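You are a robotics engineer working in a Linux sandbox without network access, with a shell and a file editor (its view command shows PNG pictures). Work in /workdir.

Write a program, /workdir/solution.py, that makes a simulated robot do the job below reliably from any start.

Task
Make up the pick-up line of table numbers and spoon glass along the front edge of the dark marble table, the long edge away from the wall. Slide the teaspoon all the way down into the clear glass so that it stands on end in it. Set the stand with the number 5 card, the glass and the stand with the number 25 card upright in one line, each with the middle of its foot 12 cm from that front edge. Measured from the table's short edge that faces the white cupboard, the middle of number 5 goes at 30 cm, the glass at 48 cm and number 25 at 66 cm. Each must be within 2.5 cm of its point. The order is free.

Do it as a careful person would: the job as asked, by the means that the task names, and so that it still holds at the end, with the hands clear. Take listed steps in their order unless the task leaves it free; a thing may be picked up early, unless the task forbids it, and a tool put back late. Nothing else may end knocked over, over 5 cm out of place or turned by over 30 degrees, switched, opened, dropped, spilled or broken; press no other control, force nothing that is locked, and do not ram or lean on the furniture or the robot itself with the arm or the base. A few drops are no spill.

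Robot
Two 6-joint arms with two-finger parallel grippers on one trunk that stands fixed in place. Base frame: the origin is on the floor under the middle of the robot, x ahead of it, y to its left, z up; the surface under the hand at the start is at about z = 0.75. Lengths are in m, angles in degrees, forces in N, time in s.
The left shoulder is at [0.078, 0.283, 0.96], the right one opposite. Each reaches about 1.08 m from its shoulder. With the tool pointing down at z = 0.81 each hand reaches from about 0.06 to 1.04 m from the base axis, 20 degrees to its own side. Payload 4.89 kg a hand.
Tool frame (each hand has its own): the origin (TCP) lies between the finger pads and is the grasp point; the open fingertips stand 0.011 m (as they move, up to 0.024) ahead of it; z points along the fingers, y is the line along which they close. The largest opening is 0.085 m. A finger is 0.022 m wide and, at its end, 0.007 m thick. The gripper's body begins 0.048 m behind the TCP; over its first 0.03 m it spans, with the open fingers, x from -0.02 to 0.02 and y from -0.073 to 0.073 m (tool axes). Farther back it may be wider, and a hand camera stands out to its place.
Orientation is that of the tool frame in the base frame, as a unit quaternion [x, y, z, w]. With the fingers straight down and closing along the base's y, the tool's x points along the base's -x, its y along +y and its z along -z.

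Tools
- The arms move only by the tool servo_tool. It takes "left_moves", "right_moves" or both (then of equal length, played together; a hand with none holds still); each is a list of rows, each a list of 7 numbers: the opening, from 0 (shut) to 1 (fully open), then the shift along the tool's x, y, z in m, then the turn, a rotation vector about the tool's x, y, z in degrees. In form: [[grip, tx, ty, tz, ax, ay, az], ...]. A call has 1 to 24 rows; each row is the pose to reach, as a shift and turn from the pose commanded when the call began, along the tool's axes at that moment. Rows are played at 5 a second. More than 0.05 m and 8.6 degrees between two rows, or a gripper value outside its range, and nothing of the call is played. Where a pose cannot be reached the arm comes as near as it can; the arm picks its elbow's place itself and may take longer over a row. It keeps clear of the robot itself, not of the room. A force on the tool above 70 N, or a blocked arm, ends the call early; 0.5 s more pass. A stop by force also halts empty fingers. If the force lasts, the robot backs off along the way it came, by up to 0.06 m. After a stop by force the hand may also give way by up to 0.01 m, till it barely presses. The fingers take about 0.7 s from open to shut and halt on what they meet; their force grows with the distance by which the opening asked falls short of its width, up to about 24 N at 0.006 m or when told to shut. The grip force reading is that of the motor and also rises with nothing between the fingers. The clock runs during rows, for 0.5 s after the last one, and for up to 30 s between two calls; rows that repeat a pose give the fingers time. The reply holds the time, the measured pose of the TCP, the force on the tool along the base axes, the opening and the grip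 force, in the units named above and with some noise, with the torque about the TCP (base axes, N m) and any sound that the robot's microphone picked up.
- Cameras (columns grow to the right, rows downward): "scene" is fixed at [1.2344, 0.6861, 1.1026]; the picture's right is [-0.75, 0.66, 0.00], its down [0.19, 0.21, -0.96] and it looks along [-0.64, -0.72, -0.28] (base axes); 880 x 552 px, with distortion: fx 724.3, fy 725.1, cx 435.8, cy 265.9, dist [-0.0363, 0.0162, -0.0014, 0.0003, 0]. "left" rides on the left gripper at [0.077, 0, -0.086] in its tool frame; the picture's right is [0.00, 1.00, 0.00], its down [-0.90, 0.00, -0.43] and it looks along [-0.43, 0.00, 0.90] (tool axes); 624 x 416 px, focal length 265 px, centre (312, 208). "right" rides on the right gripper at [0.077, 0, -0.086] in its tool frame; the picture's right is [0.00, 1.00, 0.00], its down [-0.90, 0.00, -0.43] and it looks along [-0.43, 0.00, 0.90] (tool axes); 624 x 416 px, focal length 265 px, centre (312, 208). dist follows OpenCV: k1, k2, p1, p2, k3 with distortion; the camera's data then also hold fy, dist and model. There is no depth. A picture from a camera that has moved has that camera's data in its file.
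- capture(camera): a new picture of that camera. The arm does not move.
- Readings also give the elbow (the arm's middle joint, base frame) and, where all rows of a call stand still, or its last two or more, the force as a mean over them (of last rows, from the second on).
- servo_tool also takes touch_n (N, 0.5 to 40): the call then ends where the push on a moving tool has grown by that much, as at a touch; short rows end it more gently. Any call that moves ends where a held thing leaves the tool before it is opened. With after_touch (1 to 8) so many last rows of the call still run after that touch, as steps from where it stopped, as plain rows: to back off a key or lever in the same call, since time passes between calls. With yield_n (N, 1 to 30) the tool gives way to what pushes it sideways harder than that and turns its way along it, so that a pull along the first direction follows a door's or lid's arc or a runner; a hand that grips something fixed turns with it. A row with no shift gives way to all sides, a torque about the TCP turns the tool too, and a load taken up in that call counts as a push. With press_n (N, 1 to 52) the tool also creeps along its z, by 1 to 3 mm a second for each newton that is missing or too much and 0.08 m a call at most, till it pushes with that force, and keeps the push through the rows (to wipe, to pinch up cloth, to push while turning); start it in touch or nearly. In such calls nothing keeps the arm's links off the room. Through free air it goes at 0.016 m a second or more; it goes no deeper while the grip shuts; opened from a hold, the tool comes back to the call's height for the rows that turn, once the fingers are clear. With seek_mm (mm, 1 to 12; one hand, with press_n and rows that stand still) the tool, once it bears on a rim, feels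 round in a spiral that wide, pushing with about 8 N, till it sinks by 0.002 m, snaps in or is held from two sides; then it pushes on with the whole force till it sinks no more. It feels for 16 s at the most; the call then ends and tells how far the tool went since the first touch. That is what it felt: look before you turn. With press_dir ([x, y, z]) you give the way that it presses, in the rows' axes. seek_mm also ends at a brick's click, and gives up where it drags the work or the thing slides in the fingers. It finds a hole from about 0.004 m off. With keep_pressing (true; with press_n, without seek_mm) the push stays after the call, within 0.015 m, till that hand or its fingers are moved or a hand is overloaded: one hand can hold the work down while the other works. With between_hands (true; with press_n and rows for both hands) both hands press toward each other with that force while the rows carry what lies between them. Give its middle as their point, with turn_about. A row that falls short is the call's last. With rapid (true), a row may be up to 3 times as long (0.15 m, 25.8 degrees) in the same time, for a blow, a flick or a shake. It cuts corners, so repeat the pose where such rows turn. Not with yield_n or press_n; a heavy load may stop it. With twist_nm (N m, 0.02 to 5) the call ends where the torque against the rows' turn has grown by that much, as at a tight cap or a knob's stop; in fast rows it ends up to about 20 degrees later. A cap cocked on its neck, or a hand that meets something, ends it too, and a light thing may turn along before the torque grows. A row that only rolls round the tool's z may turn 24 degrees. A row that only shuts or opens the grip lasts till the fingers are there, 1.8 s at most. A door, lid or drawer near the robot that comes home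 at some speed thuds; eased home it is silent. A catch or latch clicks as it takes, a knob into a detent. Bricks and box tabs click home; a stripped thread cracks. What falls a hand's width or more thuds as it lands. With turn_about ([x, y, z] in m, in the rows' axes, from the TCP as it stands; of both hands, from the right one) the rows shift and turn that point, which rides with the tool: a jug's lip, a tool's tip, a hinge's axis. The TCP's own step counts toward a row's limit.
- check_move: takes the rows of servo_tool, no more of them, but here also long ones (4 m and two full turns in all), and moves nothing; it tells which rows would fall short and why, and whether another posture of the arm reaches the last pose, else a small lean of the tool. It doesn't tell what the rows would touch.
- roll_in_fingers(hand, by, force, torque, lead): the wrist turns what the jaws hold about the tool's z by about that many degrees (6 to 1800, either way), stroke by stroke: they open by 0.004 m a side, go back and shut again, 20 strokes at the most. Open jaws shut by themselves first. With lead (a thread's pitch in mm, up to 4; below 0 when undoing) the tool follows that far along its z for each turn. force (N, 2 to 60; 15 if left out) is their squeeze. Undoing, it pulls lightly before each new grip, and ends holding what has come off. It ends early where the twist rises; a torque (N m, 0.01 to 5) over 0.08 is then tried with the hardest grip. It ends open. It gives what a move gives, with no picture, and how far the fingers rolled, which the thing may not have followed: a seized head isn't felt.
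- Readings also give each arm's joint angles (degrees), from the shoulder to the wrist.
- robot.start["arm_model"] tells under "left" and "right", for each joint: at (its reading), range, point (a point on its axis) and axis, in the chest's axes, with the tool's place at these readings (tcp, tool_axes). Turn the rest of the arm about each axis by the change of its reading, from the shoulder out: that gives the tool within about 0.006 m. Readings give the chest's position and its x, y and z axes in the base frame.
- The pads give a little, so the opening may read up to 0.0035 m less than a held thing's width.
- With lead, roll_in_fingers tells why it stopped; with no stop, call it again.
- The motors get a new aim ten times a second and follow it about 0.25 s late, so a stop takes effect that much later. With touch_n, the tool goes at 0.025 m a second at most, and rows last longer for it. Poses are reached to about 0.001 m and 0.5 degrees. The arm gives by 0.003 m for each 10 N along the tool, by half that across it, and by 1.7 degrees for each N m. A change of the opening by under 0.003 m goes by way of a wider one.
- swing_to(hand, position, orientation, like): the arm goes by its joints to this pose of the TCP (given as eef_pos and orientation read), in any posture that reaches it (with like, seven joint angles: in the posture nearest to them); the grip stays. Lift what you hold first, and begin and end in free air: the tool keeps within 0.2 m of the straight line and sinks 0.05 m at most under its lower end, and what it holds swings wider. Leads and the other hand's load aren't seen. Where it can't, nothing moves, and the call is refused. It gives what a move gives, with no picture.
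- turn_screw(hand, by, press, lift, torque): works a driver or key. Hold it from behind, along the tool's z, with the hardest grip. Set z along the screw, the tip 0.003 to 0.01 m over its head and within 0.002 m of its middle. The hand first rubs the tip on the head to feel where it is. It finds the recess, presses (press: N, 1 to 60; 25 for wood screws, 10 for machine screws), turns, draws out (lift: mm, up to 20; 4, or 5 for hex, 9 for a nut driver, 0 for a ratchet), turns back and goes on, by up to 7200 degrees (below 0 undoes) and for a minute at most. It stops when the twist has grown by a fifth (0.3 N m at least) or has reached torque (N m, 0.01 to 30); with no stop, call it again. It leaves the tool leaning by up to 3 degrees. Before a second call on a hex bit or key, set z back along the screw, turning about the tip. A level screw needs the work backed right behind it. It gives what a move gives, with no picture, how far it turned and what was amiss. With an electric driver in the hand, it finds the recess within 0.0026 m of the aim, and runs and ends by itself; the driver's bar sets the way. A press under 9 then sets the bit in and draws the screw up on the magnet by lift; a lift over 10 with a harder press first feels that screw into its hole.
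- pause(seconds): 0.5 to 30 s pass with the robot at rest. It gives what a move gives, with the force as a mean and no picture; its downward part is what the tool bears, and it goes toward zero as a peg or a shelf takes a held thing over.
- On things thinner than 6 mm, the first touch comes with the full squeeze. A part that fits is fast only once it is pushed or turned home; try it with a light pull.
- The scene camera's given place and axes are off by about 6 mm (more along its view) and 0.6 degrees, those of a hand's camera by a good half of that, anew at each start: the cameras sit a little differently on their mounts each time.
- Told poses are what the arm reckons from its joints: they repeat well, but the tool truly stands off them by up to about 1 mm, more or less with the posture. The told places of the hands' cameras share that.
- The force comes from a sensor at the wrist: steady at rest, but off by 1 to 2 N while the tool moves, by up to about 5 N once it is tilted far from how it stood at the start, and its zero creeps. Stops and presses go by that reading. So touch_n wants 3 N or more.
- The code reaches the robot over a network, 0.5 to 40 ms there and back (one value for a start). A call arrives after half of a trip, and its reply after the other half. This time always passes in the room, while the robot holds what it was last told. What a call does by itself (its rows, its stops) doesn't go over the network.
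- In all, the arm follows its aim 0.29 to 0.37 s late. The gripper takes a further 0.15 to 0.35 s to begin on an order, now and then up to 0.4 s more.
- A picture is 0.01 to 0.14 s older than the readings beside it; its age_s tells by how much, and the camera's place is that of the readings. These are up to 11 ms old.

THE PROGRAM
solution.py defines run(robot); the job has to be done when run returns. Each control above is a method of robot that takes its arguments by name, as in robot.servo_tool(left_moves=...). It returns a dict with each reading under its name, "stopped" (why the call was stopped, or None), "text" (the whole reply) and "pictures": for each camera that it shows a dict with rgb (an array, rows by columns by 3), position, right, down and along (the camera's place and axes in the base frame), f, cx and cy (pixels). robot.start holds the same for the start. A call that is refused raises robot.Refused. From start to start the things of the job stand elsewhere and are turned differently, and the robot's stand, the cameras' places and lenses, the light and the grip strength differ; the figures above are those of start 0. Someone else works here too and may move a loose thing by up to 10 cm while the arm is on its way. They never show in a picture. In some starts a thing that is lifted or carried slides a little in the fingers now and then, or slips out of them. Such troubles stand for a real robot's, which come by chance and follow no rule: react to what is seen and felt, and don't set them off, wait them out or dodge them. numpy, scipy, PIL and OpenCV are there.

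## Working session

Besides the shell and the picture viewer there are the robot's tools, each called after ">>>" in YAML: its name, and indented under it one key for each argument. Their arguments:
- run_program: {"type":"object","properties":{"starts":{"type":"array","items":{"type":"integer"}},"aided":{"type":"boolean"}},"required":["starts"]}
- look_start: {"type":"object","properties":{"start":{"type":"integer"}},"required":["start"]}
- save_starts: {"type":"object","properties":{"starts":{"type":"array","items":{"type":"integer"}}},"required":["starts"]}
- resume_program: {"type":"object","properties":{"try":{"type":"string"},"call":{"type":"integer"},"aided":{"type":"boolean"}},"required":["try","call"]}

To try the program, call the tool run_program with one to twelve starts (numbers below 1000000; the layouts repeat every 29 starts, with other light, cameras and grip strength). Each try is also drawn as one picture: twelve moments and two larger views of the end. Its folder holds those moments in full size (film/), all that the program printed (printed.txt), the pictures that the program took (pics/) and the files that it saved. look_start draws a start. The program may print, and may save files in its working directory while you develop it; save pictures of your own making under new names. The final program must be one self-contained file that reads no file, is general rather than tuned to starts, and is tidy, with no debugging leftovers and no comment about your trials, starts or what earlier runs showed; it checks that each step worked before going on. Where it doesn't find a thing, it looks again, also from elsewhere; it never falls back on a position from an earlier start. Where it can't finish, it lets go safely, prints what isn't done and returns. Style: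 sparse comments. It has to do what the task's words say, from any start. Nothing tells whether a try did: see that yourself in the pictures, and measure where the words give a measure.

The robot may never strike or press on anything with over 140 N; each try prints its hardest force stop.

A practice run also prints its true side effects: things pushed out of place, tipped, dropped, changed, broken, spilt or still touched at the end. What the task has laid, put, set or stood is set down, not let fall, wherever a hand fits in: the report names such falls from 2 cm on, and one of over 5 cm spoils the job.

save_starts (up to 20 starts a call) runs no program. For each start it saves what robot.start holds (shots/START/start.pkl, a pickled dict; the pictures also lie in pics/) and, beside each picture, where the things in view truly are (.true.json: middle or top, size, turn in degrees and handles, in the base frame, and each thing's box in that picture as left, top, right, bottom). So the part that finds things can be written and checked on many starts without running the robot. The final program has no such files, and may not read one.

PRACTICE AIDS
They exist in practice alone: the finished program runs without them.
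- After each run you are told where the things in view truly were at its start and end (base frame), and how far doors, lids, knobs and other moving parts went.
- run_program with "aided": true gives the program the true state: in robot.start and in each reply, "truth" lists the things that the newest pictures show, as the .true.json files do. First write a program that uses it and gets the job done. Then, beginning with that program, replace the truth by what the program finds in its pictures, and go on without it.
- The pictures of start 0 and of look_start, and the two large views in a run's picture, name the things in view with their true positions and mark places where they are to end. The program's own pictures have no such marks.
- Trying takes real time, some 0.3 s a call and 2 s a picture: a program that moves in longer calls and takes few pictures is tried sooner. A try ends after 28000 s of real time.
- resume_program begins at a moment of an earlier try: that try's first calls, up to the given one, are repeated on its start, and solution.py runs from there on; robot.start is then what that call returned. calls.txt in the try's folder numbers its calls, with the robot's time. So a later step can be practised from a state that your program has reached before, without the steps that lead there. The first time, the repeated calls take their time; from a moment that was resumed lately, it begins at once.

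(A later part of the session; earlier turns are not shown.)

```bash
cd /workdir && cat parts/d_plan.py parts/e_arms.py
```

```text
# ---------------------------------------------------------------- reach and clearance
# A tool pose is (x, y, z, yaw, tilt): the fingers lean by `tilt` from straight down toward `yaw`
# and close along a level line.

UP = np.array([0.0, 0.0, 1.0, 0.0, 0.0])
POSE_SCALE = np.array([1.0, 1.0, 1.0, 0.3, 0.3])
FINGERTIPS = 4


def tool_axes(poses):
    yaw, tilt = poses[..., 3], poses[..., 4]
    c, s, ct, st = np.cos(yaw), np.sin(yaw), np.cos(tilt), np.sin(tilt)
    return np.stack([np.stack([-c * ct, -s * ct, -st], -1), np.stack([-s, c, 0 * c], -1),
                     np.stack([c * st, s * st, -ct], -1)], -1)


def to_tool(pose, points):
    return (points - pose[:3]) @ tool_axes(pose)


def from_tool(poses, points):
    return poses[..., None, :3] + points @ np.swapaxes(tool_axes(poses), -1, -2)


def fingertip_reach(opening):
    return np.interp(opening, [0.0, 0.02, 0.04, 0.06, 0.075, MAX_OPENING], [0.0245, 0.024, 0.0225, 0.019, 0.015, 0.011])


def hand_spheres(opening):
    """Rows of x, y, z and radius in the tool frame, the fingertips first."""
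    y, tip = opening / 2, fingertip_reach(opening)
    pair = [(y + 0.005, tip - 0.008, 0.012), (y + 0.007, tip - 0.025, 0.013), (y + 0.016, tip - 0.045, 0.02),
            (0.04 + y / 3, -0.058, 0.021), (0.053, -0.085, 0.021), (0.02, -0.07, 0.025)]
    rows = [(0.0, side * y, z, r) for y, z, r in pair for side in (-1, 1)]
    rows += [(0, 0, -0.12, 0.042), (0, 0, -0.16, 0.042), (0, 0, -0.2, 0.044), (0, 0, -0.242, 0.052), (0, 0, -0.275, 0.048),
             (0.08, 0, -0.098, 0.023), (0.052, 0, -0.115, 0.012), (-0.041, 0, -0.096, 0.022), (-0.041, 0, -0.114, 0.022)]
    return np.array(rows)


class Linkage:
    """Where an arm's links lie for given tool poses, with the elbow up."""

    def __init__(self, start, hand):
        model = start["arm_model"][hand]
        point, across = np.array(model["point"]), np.array(model["axis"][1])
        in_plane = point - np.outer(point @ across, across)
        centre = point[5] + np.array(model["axis"][5]) * ((point[6] - point[5]) @ model["axis"][5])
        self.base = np.array(start["chest position"]) + point[0]
        self.upper, self.fore = (np.linalg.norm(in_plane[b] - in_plane[a]) for a, b in ((1, 3), (3, 4)))
        self.offset = (centre - point[0]) @ across
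        self.wrist, self.tool = np.linalg.norm(centre - point[5]), np.linalg.norm(centre - model["tcp"])

    def solve(self, poses):
        """Shoulder, elbow (both sides), forearm's end, wrist (two points), and the ease: above 0 in reach."""
        axes = tool_axes(poses)
        centre = poses[:, :3] - self.tool * axes[..., 2]
        away = centre - self.base
        radius = np.hypot(away[:, 0], away[:, 1])
        heading = np.arctan2(away[:, 1], away[:, 0]) - np.arcsin(np.clip(self.offset / radius, -1, 1))
        ahead, across = at_height(unit(heading).T, 0.0), at_height(unit(heading + np.pi / 2).T, 0.0)
        link = np.cross(axes[..., 2], across)
        bend = np.linalg.norm(link, axis=1)
        link /= bend[:, None] + 1e-9
        wrist = centre - self.wrist * link
        out, up = np.sum((wrist - self.base) * ahead, 1), wrist[:, 2] - self.base[2]
        span = np.hypot(out, up)
        rise = np.arctan2(up, out) + np.arccos(np.clip((self.upper ** 2 + span ** 2 - self.fore ** 2) / (2 * self.upper * span), -1, 1))
        elbow = self.base + self.upper * (np.cos(rise)[:, None] * ahead + np.sin(rise)[:, None] * UP[:3])
        roll = np.arctan2(np.sum(link * axes[..., 1], 1), -np.sum(link * axes[..., 0], 1))
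        ease = np.min([(self.upper + self.fore - 0.006 - span) / 0.04, (span - 0.24) / 0.08, (radius - 0.24) / 0.08,
                       (np.radians(168) - np.abs(roll)) / 0.35, (bend - 0.42) / 0.2,
                       (np.pi - np.abs(poses[:, 3] - heading)) / 0.1], 0)
        side = self.offset * across
        return (self.base + side, elbow + side, elbow, wrist - side, wrist, centre), ease

    def spheres(self, poses, opening):
        (_, outer, elbow, end, wrist, centre), ease = self.solve(poses)
        links = [(centre, wrist, 0.5, 0.045), (centre, wrist, 1.0, 0.052), (centre, wrist, 1.3, 0.048),
                 (wrist, end, 0.5, 0.045), (wrist, end, 1.0, 0.052), (wrist, end, 1.25, 0.048),
                 (end, elbow, 0.2, 0.05), (end, elbow, 0.45, 0.05), (end, elbow, 0.7, 0.055), (elbow, outer, 0.5, 0.11)]
        hand = hand_spheres(opening)
        points = np.concatenate([from_tool(poses, hand[:, :3]), np.stack([a + (b - a) * t for a, b, t, _ in links], 1)], 1)
        return points, np.r_[hand[:, 3], [link[3] for link in links]], ease


def prism(xy, low, high, radius=0.0, half=(0.0, 0.0), turn=0.0):
    return xy[0], xy[1], low, high, radius, half[0], half[1], turn


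def prism_distance(points, shape):
    x, y, low, high, radius, half_a, half_b, turn = map(np.float32, shape)
    a, b = points[..., 0] - x, points[..., 1] - y
    if half_a or half_b:
        a, b = a * np.cos(turn) + b * np.sin(turn), b * np.cos(turn) - a * np.sin(turn)
        a, b = np.maximum(np.abs(a) - half_a, 0), np.maximum(np.abs(b) - half_b, 0)
    level, upright = np.sqrt(a * a + b * b) - radius, np.maximum(low - points[..., 2], points[..., 2] - high)
    return np.sqrt(np.maximum(level, 0) ** 2 + np.maximum(upright, 0) ** 2) + np.minimum(np.maximum(level, upright), 0)


class Room:
    """What does not move: the table, the clutter on it, unseen space beyond it and the robot's frame."""

    def __init__(self, table, grid, heights, bases):
        self.table, self.grid = table, grid
        self.top = prism(table.xy(TABLE_DEPTH / 2, TABLE_LENGTH / 2), 0.0, TABLE_Z, 0.01,
                         (TABLE_DEPTH / 2, TABLE_LENGTH / 2), table.angle)
        # Small things along the wall hardly show, so that strip is entered only at need.
        self.doubtful = prism(table.xy(TABLE_DEPTH, TABLE_LENGTH / 2), 0.0, TABLE_Z + 0.1, 0.0, (0.105, TABLE_LENGTH / 2), table.angle)
        x = bases[0][0]
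        self.shapes = [prism((x, 0.0), 0.0, 0.81, 0.02, (0.09, 0.53)), prism((0.0, 0.0), 0.0, 2.0, 0.06)]
        self.shapes += [prism(base, 0.0, base[2] + 0.07, 0.08) for base in bases]
        self.shapes += [prism(table.xy(u, v), 0.0, 2.0, 0.2, half, table.angle) for u, v, half in (
            (TABLE_DEPTH + 0.21, 0.6, (0.0, 1.5)), (1.0, -0.38, (0.7, 0.0)), (0.6, TABLE_LENGTH + 0.45, (1.0, 0.0)))]
        solid = np.arange(0.0, 0.45, grid.step) < heights[..., None]
        self.clutter = np.full(solid.shape, 1.0, np.float32)
        if solid.any():
            self.clutter[:] = (ndimage.distance_transform_edt(~solid) - ndimage.distance_transform_edt(solid)) * grid.step

    def distance(self, points):
        cell = np.concatenate([self.grid.cell(points), (points[..., 2:] - TABLE_Z) / self.grid.step], -1)
        cell = np.clip(np.rint(cell).astype(int), 0, np.array(self.clutter.shape) - 1)
        distance = self.clutter[cell[..., 0], cell[..., 1], cell[..., 2]]
        for shape in self.shapes:
            distance = np.minimum(distance, prism_distance(points, shape))
        return distance


class Space:
    """Ease and clearance of one arm, with a given opening and load, among given shapes."""

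    def __init__(self, linkage, room, shapes, opening=MAX_OPENING, load=None):
        self.linkage, self.room, self.shapes, self.opening, self.load = linkage, room, shapes, opening, load

    def measure(self, poses):
        flat = poses.reshape(-1, 5)
        points, radii, ease = self.linkage.spheres(flat, self.opening)
        above = (prism_distance(points[:, FINGERTIPS:], self.room.top) - radii[FINGERTIPS:]).min(1)
        if self.load is not None:
            load = from_tool(flat, self.load[:, :3])
            above = np.minimum(above, 2 * (load[..., 2].min(1) - TABLE_Z - 0.015))
            points, radii = np.concatenate([points, load], 1), np.r_[radii, self.load[:, 3]]
        points = points.astype(np.float32)
        distance = self.room.distance(points)
        for shape in self.shapes:
            distance = np.minimum(distance, prism_distance(points, shape))
        doubt = (prism_distance(points, self.room.doubtful) - radii).min(1)
        clear = np.min([(distance - radii).min(1), above + 0.01, np.maximum(doubt, 0.007 + 0.03 * doubt)], 0)
        return ease.reshape(poses.shape[:-1]), clear.reshape(poses.shape[:-1])

    def strain(self, poses, want=0.04, margin=0.002):
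        """A cost for each pose, and whether it may be used at all."""
        ease, clear = self.measure(poses)
        cost = 0.3 * np.maximum(1 - ease, 0) ** 2 + np.maximum(1 - clear / want, 0) ** 2
        if self.load is not None:
            inward = self.room.table.uv(from_tool(poses, self.load[:, :3]).mean(-2)).min(-1)
            cost += np.clip(1 - inward / 0.07, 0, 2) ** 2
        return cost + 20 * np.maximum(-ease, 0) + 400 * np.maximum(0.006 - clear, 0), (ease > 0) & (clear > margin)

    def route(self, start, end, want=0.05, climb=0.0):
        """Corner poses of a clear way and its cost, or None; `climb` is the cost of height above both ends."""
        floor = min(start[2], end[2])
        ends = self.measure(np.array([start, end]))
        need_ease, need_clear = min(0.0, ends[0].min() - 0.02), min(0.008, ends[1].min() - 0.002)
        line = along_path(np.array([start, end]), 60)
        if self.strain(line, min(want, max(ends[1].min() - 0.002, 0.012)))[0].max() <= max(self.strain(line[[0, -1]], 0.012)[0].max(), 0.1):
            return np.array([start, end]), path_length(line) + self.strain(line, want)[0].mean()

        def costs(corners, count):
            poses = np.array([along_path(c, count) for c in corners])
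            strain = self.strain(poses, want)[0]
            height = np.maximum(poses[..., 2] - max(start[2], end[2]), 0)
            return path_length(corners) + strain.mean(1) + 0.3 * strain.max(1) + climb * (height.mean(1) + height.max(1))

        random = np.random.default_rng(0)
        for attempt in range(3):
            shares = np.sort(random.uniform(-0.1, 1.1, (150, 2 + attempt)).clip(0, 1), 1)
            shares[::3, 0], shares[::3, -1] = 0.0, 1.0
            vias = start + shares[..., None] * (end - start)
            vias += random.normal(size=vias.shape) * random.uniform(0, 1, (150, 1, 1)) * [0.16, 0.16, 0.03, 0.5, 0.0]
            vias[::3, :, 2] = random.uniform(max(start[2], end[2]), 1.14, (50, 1))
            for size in (0.06, 0.04, 0.03, 0.02, 0.012, 0.008, 0.0):
                vias[..., 2] = vias[..., 2].clip(floor, 1.2)
                corners = np.concatenate([np.broadcast_to(start, (len(vias), 1, 5)), vias, np.broadcast_to(end, (len(vias), 1, 5))], 1)
                cost = costs(corners, 40 if size else 110)
                best = np.argsort(cost)[:8]
                changed = np.repeat(vias[best], 8 if size > 0.01 else 1, 0)
                change = random.normal(size=changed.shape) * (random.uniform(size=changed.shape) < 0.5) * size * [1, 1, 0.7, 4, 0]
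                vias = np.concatenate([vias[best], changed + change])
            for index in best:
                ease, clear = self.measure(along_path(corners[index], 200))
                if ease.min() >= need_ease and clear.min() >= need_clear:
                    return corners[index], cost[index]
        return None


def path_length(corners):
    return np.linalg.norm(np.diff(corners, axis=-2) * POSE_SCALE, axis=-1).sum(-1)


def along_path(corners, shares):
    """Poses at given shares of the way (or at so many even steps)."""
    shares = np.linspace(0, 1, shares) if np.isscalar(shares) else shares
    gone = np.r_[0, np.cumsum(np.linalg.norm(np.diff(corners, axis=0) * POSE_SCALE, axis=1) + 1e-9)]
    return np.stack([np.interp(shares * gone[-1], gone, column) for column in corners.T], 1)


# ---------------------------------------------------------------- the arms

class Hitch(Exception):
    """A step did not go as planned."""


class Arm:
    def __init__(self, robot, hand):
        self.robot, self.hand = robot, hand
        self.linkage, self.mount = Linkage(robot.start, hand), np.zeros(6)
        self.opening, self.pose = MAX_OPENING, np.zeros(5)
        self.read(robot.start)

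    def read(self, reply):
        self.axes = Rotation.from_quat(reply[self.hand + "_orientation"]).as_matrix()
        yaw = self.pose[3] + wrap(np.arctan2(-self.axes[0, 1], self.axes[1, 1]) - self.pose[3])
        tilt = np.arctan2(self.axes[:2, 2] @ unit(yaw), -self.axes[2, 2])
        self.pose = np.r_[reply[self.hand + "_eef_pos"], yaw, tilt]
        self.width = reply[self.hand + "_opening"]
        self.force = np.array(reply[self.hand + "_ft_force"])  # DEV
        self.moment = np.array(reply[self.hand + "_moment"])  # DEV
        self.squeeze = reply[self.hand + "_grasp_force"]  # DEV

    def rows(self, poses):
        shifts = (poses[:, :3] - self.pose[:3]) @ self.axes
        turns = Rotation.from_matrix(self.axes.T @ tool_axes(poses)).as_rotvec(degrees=True)
        return np.c_[np.full(len(poses), self.opening / MAX_OPENING), shifts, turns].tolist()

    def grip(self, opening):
        self.opening = opening
        play({self: [[opening / MAX_OPENING] + [0.0] * 6] * 3})

    def holds(self, thing):
        return self.opening == thing.shut and thing.widths[0] < self.width < thing.widths[1]

    def feel(self, pose, step, touch=3.0):
        """Go straight to a pose in steps of a given length; tells whether the way was cut short."""
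        way = np.array([self.pose, pose])
        poses = along_path(way, int(np.ceil(path_length(way) / step)) + 1)[1:]
        return any(play({self: self.rows(part)}, touch_n=touch) for part in np.array_split(poses, len(poses) // 24 + 1))

    def look(self):
        picture = self.robot.capture(camera=self.hand)["pictures"][self.hand]
        LOG.view(self, picture)  # DEV
        return View(self.hand, picture, self.mount, self.pose[:3], self.axes, self.opening)

    def shapes(self, pose):
        points, radii, _ = self.linkage.spheres(pose[None], self.opening)
        hand = from_tool(pose, np.array([[0.0, 0.0, -0.025], [0.025, 0.0, -0.095]]))
        spheres = [(point, r) for point, r in zip(points[0], radii) if r > 0.043] + [(point, 0.075) for point in hand]
        return [prism(point, point[2] - r, point[2] + r, r) for point, r in spheres]


def play(rows, **options):
    """Play each arm's rows in one call; gives the reason if it was stopped."""
    robot = next(iter(rows)).robot
    try:
        reply = robot.servo_tool(**{arm.hand + "_moves": rows[arm] for arm in rows}, **options)
    except robot.Refused as refusal:
        raise Hitch(f"a move was refused: {refusal}") from refusal
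    for arm in rows:
        arm.read(reply)
        LOG.call(arm, reply, options)  # DEV
    return reply["stopped"]


def drive(ways, step=0.04):
    """Move arms through their corner poses together, starting and ending gently."""
    ways = {arm: np.vstack([arm.pose, way]) for arm, way in ways.items()}
    steps = max(path_length(way) for way in ways.values()) / step
    calls = int(steps // 21) + 1
    count = int(np.ceil(steps / calls)) + 2
    pace = np.minimum(np.minimum(np.arange(count) + 1, count - np.arange(count)), 3)
    shares = np.r_[np.cumsum(pace) / pace.sum(), 1.0]
    for call in range(calls):
        poses = {arm: along_path(way, (call + shares) / calls) for arm, way in ways.items()}
        stopped = play({arm: arm.rows(poses[arm]) for arm in ways})
        if stopped:
            raise Hitch(str(stopped))
        if any(path_length(np.array([arm.pose, poses[arm][-1]])) > 0.015 for arm in ways):
            raise Hitch("the arm fell short of its aim")
```

```bash
cd /workdir && cat parts/f_things.py parts/g_scene.py
```

```text
# ---------------------------------------------------------------- the things
# A grasp style lists the stations of the hand's approach, each as (distance short of the thing, height, tilt).
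# The hand looks at the thing from each station and shuts at the last.

YAWS = np.radians(np.arange(-190.0, 191.0, 10.0))


class Thing:
    opening, shut, touch = MAX_OPENING, 0.0, 3.0
    sights = ((0.0, 0.27, -5), (0.07, 0.27, 8), (0.15, 0.27, 20))

    def __init__(self, xy, turn=0.0):
        self.xy, self.turn = np.array(xy), turn
        self.misses = []

    def yaws(self):
        return YAWS

    def bearing(self, yaws):
        return yaws

    def awkwardness(self, style, yaws):
        return 0.0

    def mistrust(self, yaws):
        """A cost for approaches that have failed with the thing standing where it does."""
        return sum(0.8 * np.exp(-(yaws - yaw) ** 2 / 0.3) for xy, yaw in self.misses if np.linalg.norm(xy - self.xy) < 0.008)

    def stations(self, style, yaws):
        """The tool poses of an approach, for one yaw or for each of several."""
        back, z, tilt = np.array(style).T
        yaws = np.asarray(yaws)[..., None]
        x, y = self.xy[0] - back * np.cos(self.bearing(yaws)), self.xy[1] - back * np.sin(self.bearing(yaws))
        return np.stack(np.broadcast_arrays(x, y, TABLE_Z + z, yaws, np.radians(tilt)), -1)

    def follow(self, grasp, pose):
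        """Go with the hand from the pose of the grasp to another."""
        self.xy, self.turn = pose[:2] + turned(self.xy - grasp[:2], pose[3] - grasp[3]), self.turn + pose[3] - grasp[3]

    def load(self, grasp):
        spheres = self.spheres()
        return np.c_[to_tool(grasp, spheres[:, :3]), spheres[:, 3]]

    def shapes(self):
        return self.gripped_shapes() + self.loose_shapes()

    def loose_shapes(self):
        return []


class Stand(Thing):
    kind, radius, widths, least_score = "stand", FOOT_R, (0.0005, 0.009), 0.33
    styles = [((0.14, 0.25, 10), (0.13, 0.15, 5 + tilt / 2), (0.08, z + 0.03, tilt), (0.004, z, tilt))
              for tilt, z in ((45, 0.055), (55, 0.064), (65, 0.077))]
    sights = ((0.16, 0.25, 32), (0.22, 0.26, 40), (0.29, 0.27, 43))

    def gripped_shapes(self):
        return [prism(self.xy, TABLE_Z, TABLE_Z + 0.012, FOOT_R), prism(self.xy, TABLE_Z, CARD_LOW, 0.003)]

    def loose_shapes(self):
        return [prism(self.xy, CARD_LOW - 0.004, CARD_TOP, 0.002, (CARD_HALF, 0.0), self.turn)]

    def spheres(self):
        return np.array([[*self.xy, TABLE_Z + z, r] for z, r in ((0.005, 0.037), (0.06, 0.01), (0.09, 0.01), (0.12, 0.015), (0.175, 0.046))])


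class Glass(Thing):
    """A spoon that stands in it leans toward `turn`."""
    kind, radius, widths, least_score = "glass", 0.04, (0.07, 0.083), 0.3
    shut, has_spoon = 0.066, False
    styles = [((tilt / 500, 0.25, tilt), (0.0, 0.15, tilt), (0.0, 0.118, tilt), (0.0, 0.073, tilt)) for tilt in (0, 12, 24, 35)]

    def awkwardness(self, style, yaws):
        return style[-1][2] / 100 + self.has_spoon * 2 * np.abs(np.sin(yaws - self.turn))

    def gripped_shapes(self):
        return [prism(self.xy, TABLE_Z, RIM_Z, self.radius)]

    def handle(self):
        rise = np.array([0.012, 0.026, 0.04] if self.has_spoon else [])
        return at_height(self.xy + np.outer(RIM_R + 0.65 * rise, unit(self.turn)), RIM_Z + rise)

    def loose_shapes(self):
        return [prism(point, point[2] - 0.008, point[2] + 0.006, 0.008) for point in self.handle()]

    def spheres(self):
        return np.array([[*self.xy, TABLE_Z + z, 0.045] for z in (0.02, 0.072)] + [[*point, 0.012] for point in self.handle()])


def spoon_styles(back, tilts):
    return [tuple((back, z, tilt) for z in heights) for tilt in tilts for heights in ((0.25, 0.14, 0.07, 0.025), (0.13, 0.07, 0.025))]


class Spoon(Thing):
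    """Its bowl lies toward `turn`. It is moved about by the neck, and put into the glass by the handle."""
    kind, radius, widths, least_score = "spoon", SPOON_HALF, (0.001, 0.015), 0.3
    opening, touch = 0.024, 6.0
    styles, dip_styles = spoon_styles(-0.005, (4, 12, 20)), spoon_styles(0.028, (-4, -12))

    def yaws(self):
        yaws = wrap(self.turn) + np.add.outer(np.pi * np.arange(-2, 3), np.radians([-24, -8, 0, 8, 24])).ravel()
        return yaws[np.abs(yaws) < YAWS[-1] + 0.5]

    def bearing(self, yaws):
        return self.turn

    def awkwardness(self, style, yaws):
        return (abs(style[-1][2]) - 4) / 16 + 4 * np.abs(np.sin(yaws - self.turn)) + 0.3 * (style[0][1] < 0.2)

    def tip(self, grasp):
        """The bowl's tip in tool axes, once the fingers have squared the spoon."""
        return to_tool(grasp, at_height(self.xy + SPOON_HALF * unit(self.turn), SPOON_Z)) * [1, 0, 1]

    def gripped_shapes(self):
        return [prism(self.xy, TABLE_Z, TABLE_Z + 0.014, 0.013, (SPOON_HALF - 0.012, 0.0), self.turn)]

    def spheres(self):
        return np.array([[*(self.xy + s * unit(self.turn)), SPOON_Z, r] for s, r in ((-0.06, 0.012), (0.0, 0.012), (0.03, 0.014), (0.055, 0.016))])


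# ---------------------------------------------------------------- planning

LIFT = 0.035
SPOON_LEANS = np.radians([18.0, 24.0])


def rest_pose(arm):
    return np.array([0.48, 0.54 * SIDE[arm.hand], 1.13, 0.0, 0.0])


def dip_stations(tip, glass, yaws, tilt):
    """Poses with a spoon's tip high over the glass, by its rim, over its mouth and on its floor; then the hand's way out."""
    places = (0.02, RIM_Z + 0.04), (0.035, RIM_Z + 0.015), (0.006, RIM_Z + 0.015), (0.006, GLASS_FLOOR), (0.006, GLASS_FLOOR)
    poses = Thing(glass.xy).stations([(back, z - TABLE_Z, np.degrees(tilt)) for back, z in places], yaws)
    axes = tool_axes(poses)
    poses[..., :3] -= axes @ tip
    poses[..., -1, :3] += 0.02 * UP[:3] - 0.07 * axes[..., -1, :, 2]
    return poses


class Scene:
    """Where everything stands, and the ways of moving it."""

    def __init__(self, arms, table, room, things):
        self.arms, self.table, self.room, self.things = arms, table, room, things

    def goal(self, name):
        return self.table.xy(LINE_DEPTH, LINE_PLACES[name])

    def other(self, arm):
        return self.arms[1 - self.arms.index(arm)]

    def space(self, arm, other_pose, skip=None, extra=(), opening=MAX_OPENING, load=None):
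        shapes = [shape for thing in self.things.values() if thing is not skip for shape in thing.shapes()]
        return Space(arm.linkage, self.room, shapes + list(extra) + self.other(arm).shapes(other_pose), opening, load)

    def blockers(self, thing, xy):
        """The names of the things that leave no room for this one at a place."""
        column = at_height(np.tile(xy, (3, 1)), TABLE_Z + np.array([0.005, 0.1, 0.17]))
        return [name for name, other in self.things.items() if other is not thing
                and min(prism_distance(column, shape).min() for shape in other.shapes()) < thing.radius + 0.022]

    def without(self, name):
        return Scene(self.arms, self.table, self.room, {key: thing for key, thing in self.things.items() if key != name})

    def grasps(self, arm, thing, styles, margin):
        """Cost, style and yaw of each usable approach."""
        rest = rest_pose(self.other(arm))
        wide, narrow = (self.space(arm, rest, thing, thing.loose_shapes(), opening) for opening in (MAX_OPENING, thing.opening))
        yaws = thing.yaws()
        for style in styles:
            poses = thing.stations(style, yaws)
            approach = np.concatenate([poses[:, :-1], (poses[:, :-2] + poses[:, 1:-1]) / 2], 1)
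            last = poses[:, -1:] + np.linspace(0, 0.7, 3)[:, None] * (poses[:, -2:-1] - poses[:, -1:])
            cost, usable = wide.strain(approach, margin=margin)
            last_cost, last_usable = narrow.strain(last, margin=margin)
            cost = 0.3 * cost.sum(1) + last_cost.max(1) + thing.awkwardness(style, yaws) + thing.mistrust(yaws) + 0.03 * np.abs(yaws)
            for index in np.flatnonzero(usable.all(1) & last_usable.all(1)):
                yield cost[index], style, yaws[index]

    def carry_route(self, arm, thing, grasp, start, end):
        space = self.space(arm, rest_pose(self.other(arm)), thing, opening=thing.widths[1], load=thing.load(grasp))
        return space.route(start, end, climb=3.0)

    def best_plan(self, thing, options):
        """Of (cost, arm, style, yaw, end of the carry) options, the cheapest one with its route counted."""
        plans, tried = [], []
        for cost, arm, style, yaw, end in sorted(options, key=lambda option: option[0]):
            if len(tried) >= 10 or (plans and (len(plans) >= 3 or cost + 0.7 > min(plan[0] for plan in plans))):
                break
            if any(arm is a and abs(yaw - y) < 0.3 and abs(end[3] - e) < 0.3 for a, y, e in tried):
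                continue
            tried.append((arm, yaw, end[3]))
            grasp = thing.stations(style, yaw)[-1]
            route = self.carry_route(arm, thing, grasp, grasp + LIFT * UP, end)
            if route is not None:
                plans.append((cost + route[1], arm, style, yaw, end))
        return min(plans, key=lambda plan: plan[0]) if plans else None

    def plan_move(self, thing, goal, margin):
        options = []
        for arm in self.arms:
            space = self.space(arm, rest_pose(self.other(arm)), thing)
            puts = {style: Thing(goal).stations(style, YAWS)[:, -2:] for style in thing.styles}
            strains = {style: space.strain(puts[style]) for style in puts}
            for cost, style, yaw in self.grasps(arm, thing, thing.styles, margin):
                put_cost, usable = strains[style]
                total = cost + put_cost.sum(1) + 0.12 * np.abs(YAWS - yaw)
                if thing.kind == "spoon":
                    total += 1 + np.cos(thing.turn + YAWS - yaw)
                index = np.where(usable.all(1), total, np.inf).argmin()
                if usable[index].all():
                    options.append((total[index], arm, style, yaw, puts[style][index, -1] + LIFT * UP))
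        return self.best_plan(thing, options)

    def dips(self, arm, tip, tilt, yaws):
        """Costs (infinite where unusable) and stations for lowering a held spoon into the glass."""
        glass = self.things["glass"]
        poses = dip_stations(tip, glass, yaws, tilt)
        space = self.space(arm, rest_pose(self.other(arm)), self.things["spoon"], opening=Spoon.opening)
        space.shapes = [shape for shape in space.shapes if shape not in glass.shapes()]
        cost, usable = space.strain(poses)
        return np.where(usable.all(1), 0.6 * cost.sum(1), np.inf), poses

    def plan_dip(self, spoon, margin):
        options = []
        for arm in self.arms:
            for cost, style, yaw in self.grasps(arm, spoon, spoon.dip_styles, margin):
                # With the bowl on the camera's side, tilting the hand up turns the bowl down.
                if np.cos(yaw - spoon.turn) < -0.95:
                    grasp = spoon.stations(style, yaw)[-1]
                    for rank, lean in enumerate(SPOON_LEANS):
                        total, poses = self.dips(arm, spoon.tip(grasp), grasp[4] + np.pi / 2 - lean, YAWS)
                        total = total + cost + 0.12 * np.abs(YAWS - yaw) + 0.25 * rank
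                        if np.isfinite(total.min()):
                            options.append((total.min(), arm, style, yaw, poses[total.argmin(), 0]))
        return self.best_plan(spoon, options)

    def plan(self, name, goal, margin):
        """A plan for setting a thing down at a place or, with no place, for putting the spoon into the glass."""
        return self.plan_dip(self.things[name], margin) if goal is None else self.plan_move(self.things[name], goal, margin)

    def spare_places(self, thing):
        """Free places within easy reach where a thing can wait, the nearest first."""
        u, v = np.meshgrid(np.arange(0.1, 0.37, 0.04), np.arange(0.1, 1.05, 0.04))
        places = self.table.xy(u.ravel(), v.ravel())
        others = [self.goal(name) for name in (["glass"] if thing.kind == "spoon" else LINE_PLACES)]
        others += [other.xy for other in self.things.values() if other is not thing]
        room = np.minimum(np.linalg.norm(places[:, None] - others, axis=-1).min(1) - 0.04,
                          self.room.distance(at_height(places, TABLE_Z + 0.01))) - thing.radius
        above = np.c_[places + (0.05, 0.0), np.tile([TABLE_Z + 0.25, 0.0, 0.0], (len(places), 1))]
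        ease = np.max([arm.linkage.solve(above)[1] for arm in self.arms], 0)
        cost = np.linalg.norm(places - thing.xy, axis=1) + 6 * np.maximum(0.09 - room, 0) + 0.2 * np.maximum(1 - ease, 0)
        return places[np.argsort(cost)[:9:3]]

    def viewpoints(self, arm, thing, dislike):
        """Usable poses that look at a thing, as (cost, pose); `dislike` prices the yaw."""
        xy, styles = thing.xy, thing.sights
        poses = Thing(xy).stations(styles, YAWS).reshape(-1, 5)
        space = self.space(arm, rest_pose(self.other(arm)))
        cost, usable = space.strain(poses, 0.07)
        eyes = from_tool(poses, CAMERA_AT[None])
        sight = eyes + np.linspace(0, 0.8, 17)[:, None] * (at_height(xy, TABLE_Z + 0.05) - eyes)
        hidden = np.min([prism_distance(sight, shape) for shape in space.shapes if np.hypot(*(shape[:2] - xy)) > 0.06]
                        + [self.room.distance(sight)], (0, 2))
        cost = cost + np.clip(1 - hidden / 0.04, 0, 1) + dislike(poses[:, 3]) + 0.3 * np.linalg.norm((poses - arm.pose) * POSE_SCALE, axis=1)
        cost += 0.15 * np.tile(np.arange(len(styles)), len(YAWS))
        return [(cost[index], poses[index]) for index in np.flatnonzero(usable)]


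def take_stock(arms, table, views):
    """The scene as the views show it; the stands are called a and b till their cards are read."""
    grid = table.grid(0.0015, 0.04)
    found = {kind: search(views, table, kind.kind, grid, 12) for kind in (Stand, Glass, Spoon)}
    LOG.say("stock", [[round(m[0], 2) for m in f[:3]] for f in found.values()])  # DEV
    things = {}
    for name, kind, rank in (("glass", Glass, 0), ("spoon", Spoon, 0), ("a", Stand, 0), ("b", Stand, 1)):
        if len(found[kind]) <= rank or found[kind][rank][0] < kind.least_score:
            raise Hitch(f"no {kind.kind} was found")
        _, xy, turn = found[kind][rank]
        things[name] = kind(xy, find_card(views, xy)[0] if kind is Stand else turn)
    grid = table.grid(0.005)
    heights = clutter_heights(views, table, grid, [(thing.xy, thing.radius + 0.02) for thing in things.values()])
    LOG.extra["heights"] = heights  # DEV
    return Scene(arms, table, Room(table, grid, heights, [arm.linkage.base for arm in arms]), things)
```

```bash
cd /workdir && cat parts/h_job.py; cat devlog.py; cat build.py
```

```text
# ---------------------------------------------------------------- the job

# Rows of (u, v, yaw, tilt) for the right hand and for the left.
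SWEEP = (((0.11, 0.13, 0, -8), (0.11, 0.70, 0, -8)), ((0.11, 0.42, 0, -8), (0.11, 1.0, 0, -8)),
         ((0.27, 0.46, -50, 0), (0.27, 1.0, -60, 0)), ((0.31, 0.36, 10, 10), (0.31, 0.84, -10, 10)),
         ((0.27, 0.13, 60, 0), (0.27, 0.66, 50, 0)))
SWEEP_SHIFTS = np.array([[0.0, 0.0], [0.05, 0.06], [-0.03, -0.06]])
TOLERANCE = 0.013
ROUNDS = 24


def unlike(old_yaws):
    return lambda yaws: sum(2 * np.exp(-wrap(yaws - old) ** 2 / 0.5) for old in old_yaws)


class Job:
    def __init__(self, robot):
        self.arms = [Arm(robot, hand) for hand in HANDS]
        self.scene, self.missing, self.next = None, set(), None
        self.tries, self.set_aside = collections.Counter(), collections.Counter()

    # ---- the first look around

    def look_with_both(self, poses):
        ways = {}
        for arm, pose in zip(self.arms, poses):
            easy = np.r_[0.6, arm.linkage.base[1], pose[2:]]
            nearer = pose + np.linspace(0, 1, 40)[:, None] * (easy - pose)
            ways[arm] = nearer[np.argmax(arm.linkage.solve(nearer)[1] > 0.3)]
        drive(ways)
        return [arm.look() for arm in self.arms]

    def sweep(self, table, shift):
        return [view for pair in SWEEP for view in self.look_with_both(
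            [np.r_[table.xy(u, v) + shift, 1.07, np.radians([yaw, tilt])] for u, v, yaw, tilt in pair])]

    def survey(self, shift):
        drive({arm: np.r_[arm.pose[:2], 1.1, arm.pose[3:]] for arm in self.arms})
        views = self.look_with_both([np.r_[shift + (0.56, y), 1.12, 0.0, np.radians(-15)] for y in (-0.35, 0.25)])
        table = find_table(views)
        if table is None:
            raise Hitch("the table was not found")
        views += self.sweep(table, shift)
        if not calibrate(views, table, {arm.hand: arm.mount for arm in self.arms}):
            raise Hitch("the marble showed too little")
        table = refine_table(views, table)
        if table is None:
            raise Hitch("the table's edges were not found")
        self.scene = take_stock(self.arms, table, views)
        things = self.scene.things
        inks = {name: self.read_card(things[name], views) for name in ("a", "b")}
        for name, number in zip(sorted(inks, key=inks.get), ("5", "25")):
            things[number] = things.pop(name)
        LOG.scene(self)  # DEV

    def read_card(self, stand, views):
        yaws = []
        for _ in range(5):
            turn, shift, score = find_card(views, stand.xy)
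            inks = []
            for view in views:
                sight = view.told_at - at_height(stand.xy, CARD_TOP - CARD_HALF)
                if abs(sight[:2] @ unit(turn + np.pi / 2)) > 0.4 * np.linalg.norm(sight) and np.linalg.norm(sight) < 0.5:
                    inks.append(ink_shape(view, stand.xy + shift, turn))
            inks = [ink for ink in inks if ink is not None]
            LOG.say("card", score, inks)  # DEV
            if inks and score > CARD_SCORE:
                return np.median(inks)
            views = [self.find(stand, lambda y: 3 * np.abs(np.cos(y - stand.turn)) + unlike(yaws)(y))]
            yaws.append(views[0].yaw)
        raise Hitch("a card could not be read")

    # ---- keeping track

    def look_at(self, thing, dislike):
        """Bring the handier arm to a viewpoint and take a picture."""
        options = [(cost, pose, arm) for arm in self.arms for cost, pose in self.scene.viewpoints(arm, thing, dislike)]
        if not options:
            raise Hitch(f"there is no viewpoint for the {thing.kind}")
        _, pose, arm = min(options, key=lambda option: option[0])
        self.rest(self.scene.other(arm))
        self.travel(arm, pose)
        return arm.look()

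    def shows(self, thing, view, within=0.008):
        """Whether a picture has the thing where it should be; a steep view also refines that place."""
        score, xy, turn = judge([view], self.scene.table, thing.kind, thing.xy, thing.turn)
        LOG.found(thing, "shows", [(score, xy, turn)])  # DEV
        steep = view.told_at[2] - TABLE_Z > 0.7 * np.linalg.norm(view.told_at[:2] - xy) and view.told_at[2] > RIM_Z + 0.08
        if score < thing.least_score or np.linalg.norm(xy - thing.xy) > (within if steep else 0.011):
            return False
        if steep:
            thing.xy, thing.turn = xy, turn
        return True

    def spot(self, thing, views, grid):
        """Take the best match in a part of the table as the thing's place, if there is a fair one."""
        allowed = self.scene.room.distance(at_height(grid.xy, TABLE_Z + 0.01)) > -0.01
        for other in self.scene.things.values():
            if other is not thing and "spoon" not in (thing.kind, other.kind):
                allowed &= np.linalg.norm(grid.xy - other.xy, axis=-1) > 0.06
        found = search(views, self.scene.table, thing.kind, grid, 10, allowed)
        LOG.found(thing, "spot", found)  # DEV
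        if not found or found[0][0] < thing.least_score:
            return False
        thing.xy = found[0][1]
        if thing.kind == "spoon":
            thing.turn = found[0][2]
        return True

    def find(self, thing, dislike=lambda yaws: 0.0):
        """Look for a thing, from ever other sides, till a picture shows it where it is thought to be."""
        origin, yaws, shifts = thing.xy, [], iter(SWEEP_SHIFTS)
        for attempt in range(7):
            view = self.look_at(thing, lambda y: dislike(y) + unlike(yaws[-2:])(y))
            yaws.append(view.yaw)
            if self.shows(thing, view):
                if thing.kind == "stand":
                    turn, _, score = find_card([view], thing.xy)
                    LOG.card(thing, turn, score)  # DEV
                    thing.turn = turn if score > CARD_SCORE else thing.turn
                return view
            if attempt in (2, 5):
                self.rest_both()
                spotted = self.spot(thing, self.sweep(self.scene.table, next(shifts)), self.scene.table.grid(0.0015, 0.04))
            else:
                spotted = self.spot(thing, [view], Grid.around(origin, 0.25, 0.0015))
            if not spotted:
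                thing.xy = origin
        raise Hitch(f"the {thing.kind} was not found")

    def look_into_glass(self):
        """Find the glass and see from two sides whether the spoon stands in it."""
        glass, yaws, turns = self.scene.things["glass"], [], []
        for attempt in range(4):
            view = self.find(glass, unlike(yaws))
            yaws.append(view.yaw)
            score, turn = find_leaning_spoon(view, glass.xy)
            LOG.say("leaning", round(score, 2), round(np.degrees(turn)))  # DEV
            if score > LEANING_SCORE and any(abs(wrap(turn - old)) < 0.25 for old in turns):
                glass.has_spoon, glass.turn = True, turn
                self.scene.things.pop("spoon", None)
                return
            if score > LEANING_SCORE:
                turns.append(turn)
            elif not turns and attempt >= 2 * glass.has_spoon:
                break
        glass.has_spoon = False
        self.scene.things.setdefault("spoon", Spoon(glass.xy))

    def review(self):
        """Look at everything anew."""
        self.missing = set()
        for name in ("glass", "spoon", "5", "25"):
            try:
                if name == "glass":
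                    self.look_into_glass()
                elif name in self.scene.things:
                    self.find(self.scene.things[name])
            except Hitch as hitch:
                print("While looking:", hitch)
                self.missing.add(name)

    # ---- handling

    def travel(self, arm, pose):
        route = self.scene.space(arm, self.scene.other(arm).pose).route(arm.pose, pose)
        if route is None:
            raise Hitch("there is no clear way for the hand")
        arm.opening = MAX_OPENING
        drive({arm: route[0][1:]})

    def rest(self, arm):
        if path_length(np.array([arm.pose, rest_pose(arm)])) > 0.01:
            self.travel(arm, rest_pose(arm))

    def rest_both(self):
        for arm in sorted(self.arms, key=lambda arm: -path_length(np.array([arm.pose, rest_pose(arm)]))):
            self.rest(arm)

    def withdraw(self, arm, stations):
        """Back off straight to the first station, then climb by those of the others that are clear."""
        drive({arm: stations[0]}, 0.015)
        space = self.scene.space(arm, self.scene.other(arm).pose)
        for station in stations[1:]:
            if station[2] > arm.pose[2] and space.strain(station[None])[1][0]:
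                self.travel(arm, station)

    def pick(self, arm, thing, style, yaw):
        """Approach a thing, looking from each station, and grip it; gives the pose of the grasp."""
        self.rest(self.scene.other(arm))
        self.travel(arm, thing.stations(style, yaw)[0])
        passed = []
        try:
            for index in range(len(style) - 1):
                if index:
                    drive({arm: thing.stations(style, yaw)[index]}, 0.03)
                passed.insert(0, arm.pose)
                turn = thing.turn
                if not self.shows(thing, arm.look(), 0.008 if index < len(style) - 2 else 0.004):
                    raise Hitch(f"the {thing.kind} is not where it was")
                yaw += thing.turn - turn
            self.close_in(arm, thing, *thing.stations(style, yaw)[-2:])
        except Hitch:
            thing.misses.append((thing.xy, yaw))
            if arm.opening == thing.shut:
                arm.grip(thing.opening)
            self.withdraw(arm, passed)
            raise
        return arm.pose

    def close_in(self, arm, thing, before, grasp):
        arm.opening = thing.opening
        drive({arm: before})
        if thing.kind == "spoon":
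            if arm.feel(grasp + 0.006 * UP, 0.004) or not arm.feel(grasp - 0.006 * UP, 0.001):
                raise Hitch("the fingers did not meet the table by the spoon")
        elif arm.feel(grasp, 0.005 if thing.kind == "stand" else 0.003):
            raise Hitch(f"the fingers met something on their way to the {thing.kind}")
        arm.grip(thing.shut)
        if not arm.holds(thing):
            raise Hitch(f"the fingers missed the {thing.kind}")

    def carry(self, arm, thing, grasp, end):
        route = self.scene.carry_route(arm, thing, grasp, arm.pose, end)
        if route is None:
            raise Hitch(f"there is no clear way for the {thing.kind}")
        drive({arm: route[0][1:]}, 0.018)
        if not arm.holds(thing):
            raise Hitch(f"the {thing.kind} slipped out")

    def set_down(self, arm, thing, style, grasp):
        """Lower the thing, if it is still held, till it stands; let go and withdraw."""
        low = np.r_[arm.pose[:2], grasp[2], arm.pose[3:]]
        if arm.holds(thing) and not arm.feel(low + 0.012 * UP, 0.004, thing.touch):
            arm.feel(low - 0.008 * UP, 0.0015, thing.touch)
        if arm.holds(thing):
            arm.grip(thing.opening)
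        thing.follow(grasp, arm.pose)
        stations = thing.stations(style, arm.pose[3])
        self.withdraw(arm, [arm.pose + stations[-2] - stations[-1], *stations[-3::-1]])

    def put_back(self, arm, thing, style, grasp):
        try:
            if arm.holds(thing):
                self.carry(arm, thing, grasp, grasp + (0.1 if thing.kind == "spoon" else LIFT) * UP)
        finally:
            self.set_down(arm, thing, style, grasp)

    def move(self, thing, plan):
        _, arm, style, yaw, end = plan
        grasp = self.pick(arm, thing, style, yaw)
        try:
            drive({arm: grasp + LIFT * UP}, 0.012)
            self.carry(arm, thing, grasp, end)
        except Hitch:
            self.put_back(arm, thing, style, grasp)
            raise
        self.set_down(arm, thing, style, grasp)
        self.find(thing)

    def check_spoon(self, arm, spoon, grasp):
        """The held spoon's tip in tool axes, and how far it has swung since it was gripped."""
        score, tip, droop = find_held_spoon(arm.look(), spoon.tip(grasp), -grasp[4])
        LOG.say("held", round(score, 2), np.round(tip, 4), "swing", round(np.degrees(droop + grasp[4]), 1))  # DEV
        if not arm.holds(spoon) or arm.width < 0.0045 or score < HELD_SCORE:
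            raise Hitch("the spoon does not sit right in the fingers")
        return tip, max(droop + grasp[4], 0.0)

    def lower_spoon(self, arm, spoon, grasp):
        """Slide the spoon down into the glass till it meets the floor; gives the hand's way out."""
        glass = self.scene.things["glass"]
        tip, swing = self.check_spoon(arm, spoon, grasp)
        costs, poses = self.scene.dips(arm, tip, arm.pose[4] - swing, arm.pose[3:4])
        if not np.isfinite(costs[0]):
            raise Hitch("the spoon cannot be lowered as it is held")
        over, by_rim, at_mouth, down, away = poses[0]
        drive({arm: over}, 0.012)
        try:
            if arm.feel(by_rim, 0.005) or rim_match(arm.look(), glass.xy) < RIM_SCORE:
                raise Hitch("the glass is not where it was")
            if not (arm.feel(at_mouth, 0.005) or arm.feel(down + 0.012 * UP, 0.004)):
                arm.feel(down - 0.008 * UP, 0.001)
            if not arm.holds(spoon) or arm.pose[2] > down[2] + 0.013:
                raise Hitch("the spoon did not go down into the glass")
        except Hitch:
            drive({arm: np.r_[arm.pose[:2], over[2:]]}, 0.012)
            raise
        return away + arm.pose - down

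    def dip(self, spoon, plan):
        _, arm, style, yaw, end = plan
        grasp = self.pick(arm, spoon, style, yaw)
        try:
            drive({arm: grasp + LIFT * UP}, 0.012)
            self.check_spoon(arm, spoon, grasp)
            self.carry(arm, spoon, grasp, end)
            away = self.lower_spoon(arm, spoon, grasp)
        except Hitch:
            self.put_back(arm, spoon, style, grasp)
            raise
        arm.grip(spoon.opening)
        glass = self.scene.things["glass"]
        glass.has_spoon, glass.turn = True, arm.pose[3]
        del self.scene.things["spoon"]
        self.withdraw(arm, [away, away + 0.1 * UP])
        self.look_into_glass()
        if not glass.has_spoon:
            raise Hitch("the spoon does not stand in the glass")

    # ---- deciding

    def misplaced(self):
        things = self.scene.things
        return [name for name in ("glass", "5", "25") if np.linalg.norm(things[name].xy - self.scene.goal(name)) > TOLERANCE]

    def steps(self, margin):
        """What could be done next, the most useful first, as (name, goal, for whose sake it is only set aside)."""
        scene = self.scene
        goals = {name: scene.goal(name) for name in self.misplaced() if name not in self.missing}
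        blockers = {name: scene.blockers(scene.things[name], goal) for name, goal in goals.items()}
        if "spoon" in scene.things and not self.missing & {"spoon", "glass"}:
            goals["spoon"], blockers["spoon"] = None, []
        order = sorted((name for name in ("glass", "spoon", "5", "25") if name in goals),
                       key=lambda name: (self.tries[name] // 4, name != self.next))
        for name in order:
            if not blockers[name]:
                yield name, goals[name], None
            if name == "spoon" and blockers.get("glass", ["spoon"]) == ["spoon"]:
                yield from self.asides(name, name)
        for name in order:
            for other in blockers[name] + ["spoon"] * (name == "spoon"):
                yield from self.asides(other, name)
        for name in order:
            goal = scene.spare_places(scene.things[name])[0] if name == "spoon" else goals[name]
            for other in scene.things:
                if other != name and not blockers[name] and scene.without(other).plan(name, goal, margin):
                    yield from self.asides(other, name)

    def asides(self, name, for_name):
        if name in self.missing or self.set_aside[name] >= 3:
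            return []
        return [(name, place, for_name) for place in self.scene.spare_places(self.scene.things[name])]

    def choose(self):
        for margin in (0.01, 0.002):
            for name, goal, for_name in self.steps(margin):
                plan = self.scene.plan(name, goal, margin)
                LOG.plan(self.scene.things[name], goal, plan)  # DEV
                if plan is not None:
                    return name, goal, for_name, plan
        return None

    def step(self):
        """Do the next thing; tells whether there was one."""
        choice = self.choose()
        if choice is None:
            return False
        name, goal, for_name, plan = choice
        self.tries[name] += 1
        (self.dip if goal is None else self.move)(self.scene.things[name], plan)
        self.set_aside[name] += for_name is not None
        self.next = for_name
        return True

    def work(self):
        """Do the job; gives what is left undone."""
        for shift in SWEEP_SHIFTS:
            try:
                self.survey(shift)
                break
            except Hitch as hitch:
                print("Looking again:", hitch)
        else:
            return ["everything, as the table and its things were not all found"]
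        doubtful = False
        for _ in range(ROUNDS):
            try:
                if doubtful:
                    self.review()
                acted = self.step()
                if doubtful and not acted:
                    break
                doubtful = not acted
            except Hitch as hitch:
                print("Looking again:", hitch)
                LOG.say("HITCH", hitch)  # DEV
                doubtful = True
        undone = [f"{name} is not seen at its place" for name in LINE_PLACES if name in self.missing or name in self.misplaced()]
        if "spoon" in self.scene.things:
            undone.append("the spoon is not in the glass")
        try:
            self.rest_both()
        except Hitch as hitch:
            undone.append(f"the hands are not at rest ({hitch})")
        return undone


def run(robot):
    LOG.begin(robot)  # DEV
    undone = Job(robot).work()
    LOG.end()  # DEV
    print("Not done: " + "; ".join(undone) if undone else "Done.")


class Log:
    def begin(s, robot):
        import time
        s.views, s.start, s.truth, s.robot, s.n, s.lines = [], robot.start, {}, robot, 0, []
        s.t0 = time.time(); s.extra = {}
        s.note(robot.start)
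        real = robot.capture
        outer = s
        class R:
            pass
        def capture(**k):
            r = real(**k); outer.note(r); outer.last_truth = r.get('truth'); return r
        try: robot.capture = capture
        except Exception as e: print('nopatch', e)
        s.last_truth = None
    def note(s, r):
        for t in r.get('truth') or []:
            s.truth.setdefault(t['name'], []).append(t)
    def say(s, *a):
        s.lines.append(' '.join(str(x) for x in a))
    def call(s, arm, r, options):
        s.n += 1
        p = arm.pose
        s.say(f"  t{r['clock']:.1f} {arm.hand[0]} {p[0]:.4f} {p[1]:.4f} {p[2]:.4f} y{np.degrees(p[3]):.1f} t{np.degrees(p[4]):.1f} w{arm.width:.4f} g{arm.squeeze} F{arm.force.tolist()} M{arm.moment.tolist()}", options or '', r['stopped'] or '', '|' + r['text'][-150:] if r['stopped'] or 'reach' in r['text'] or 'sound' in r['text'].lower() else '')
        s.extra['reply'] = r
    def view(s, arm, picture):
        p = dict(picture); p.update(hand=arm.hand, tcp=arm.pose[:3].copy(), quat=Rotation.from_matrix(arm.axes).as_quat(), opening=arm.opening, width=arm.width, truth=s.last_truth, pose=arm.pose.copy(), mount=arm.mount.copy())
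        p['rgb'] = cv2.imencode('.png', np.asarray(p['rgb'], np.uint8))[1]
        s.views.append(p); s.say(f' view {len(s.views) - 1} {arm.hand}')
        s.track(arm)
    def track(s, arm):
        seen = s.extra.setdefault('seen', [])
        for t in s.last_truth or []:
            if t['name'] not in ('table number', 'tumbler', 'teaspoon'): continue
            c = np.array(t['centre']); same = [e for e in seen if e[0] == t['name']]
            e = min(same, key=lambda e: np.linalg.norm(e[1] - c)) if same else None
            if e is None or (t['name'] == 'table number' and len(same) < 2 and np.linalg.norm(e[1] - c) > 0.11):
                seen.append([t['name'], c]); continue
            if np.linalg.norm(e[1] - c) > 0.003:
                s.say(f"TRUTH {t['name']} {e[1].tolist()} -> {c.tolist()} yaw {t['yaw']} tilt {t.get('tilt')} tcp-dist {np.linalg.norm(c - arm.pose[:3]):.2f} w{arm.width:.3f}")
                e[1] = c
    def true(s, thing):
        name = dict(stand='table number', glass='tumbler', spoon='teaspoon')[thing.kind]
        c = [t for t in s.last_truth or [] if t['name'] == name]
        return min(c, key=lambda t: np.linalg.norm(np.array(t['centre'][:2]) - thing.xy)) if c else None
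    def found(s, thing, reach, found):
        t = s.true(thing)
        out = ''
        for sc, xy, turn in found[:2]:
            out += f' [{sc:.2f} off {1e3 * np.linalg.norm(xy - thing.xy):.1f}'
            if t: out += f" err {np.round(1e3 * (xy - t['centre'][:2]), 1)}" + (f" {np.degrees(wrap(turn - np.radians(t['yaw']))):.1f}deg" if thing.kind == 'spoon' else '')
            out += ']'
        s.say(' found', thing.kind, reach, out)
    def card(s, thing, turn, score):
        t = s.true(thing)
        s.say(f' cardturn s{score:.2f} new {np.degrees(turn):.0f} old {np.degrees(thing.turn) % 180:.0f} true', t and t['yaw'] % 180)
    def scene(s, job):
        sc = job.scene
        s.extra['table'] = (sc.table.corner, sc.table.angle); s.extra['mounts'] = {a.hand: a.mount.copy() for a in job.arms}
        s.extra['things'] = {k: (t.kind, t.xy.copy(), t.turn) for k, t in sc.things.items()}
        s.say('table', sc.table.corner, np.degrees(sc.table.angle), {k: (np.round(t.xy, 3).tolist(), round(np.degrees(t.turn))) for k, t in sc.things.items()})
    def plan(s, thing, goal, plan):
        import time
        s.say(f'PLAN {thing.kind} {np.round(thing.xy, 3)} -> {None if goal is None else np.round(goal, 3)}', plan and f'cost {plan[0]:.2f} {plan[1].hand} tilt {plan[2][-1][2]} yaw {np.degrees(plan[3]):.0f} -> {np.degrees(plan[4][3:]).round()}', f'real {time.time() - s.t0:.0f}')
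    def end(s):
        s.say('real', round(__import__('time').time() - s.t0))
        import pickle
        pickle.dump(dict(views=s.views, start={k: v for k, v in s.start.items() if k != 'pictures'}, extra={k: v for k, v in s.extra.items() if k != 'reply'}), open('data.pkl', 'wb'))
        open('log.txt', 'w').write('\n'.join(s.lines) + '\n')


LOG = Log()
_run = run
def run(robot):
    try:
        _run(robot)
    except BaseException:
        import traceback
        LOG.say('CRASH', traceback.format_exc()); LOG.end(); raise
import glob,sys
src=''.join(open(f).read() for f in sorted(glob.glob('/workdir/parts/*.py')))
if 'final' in sys.argv:
    src=''.join(l for l in src.splitlines(True) if not l.rstrip().endswith('# DEV'))
else:
    src+=open('/workdir/devlog.py').read()
if 'survey' in sys.argv: src=src.replace('ROUNDS = 24','ROUNDS = 0')
open('/workdir/solution.py','w').write(src)
compile(src,'solution.py','exec'); print(len(src.splitlines()),'lines')
```

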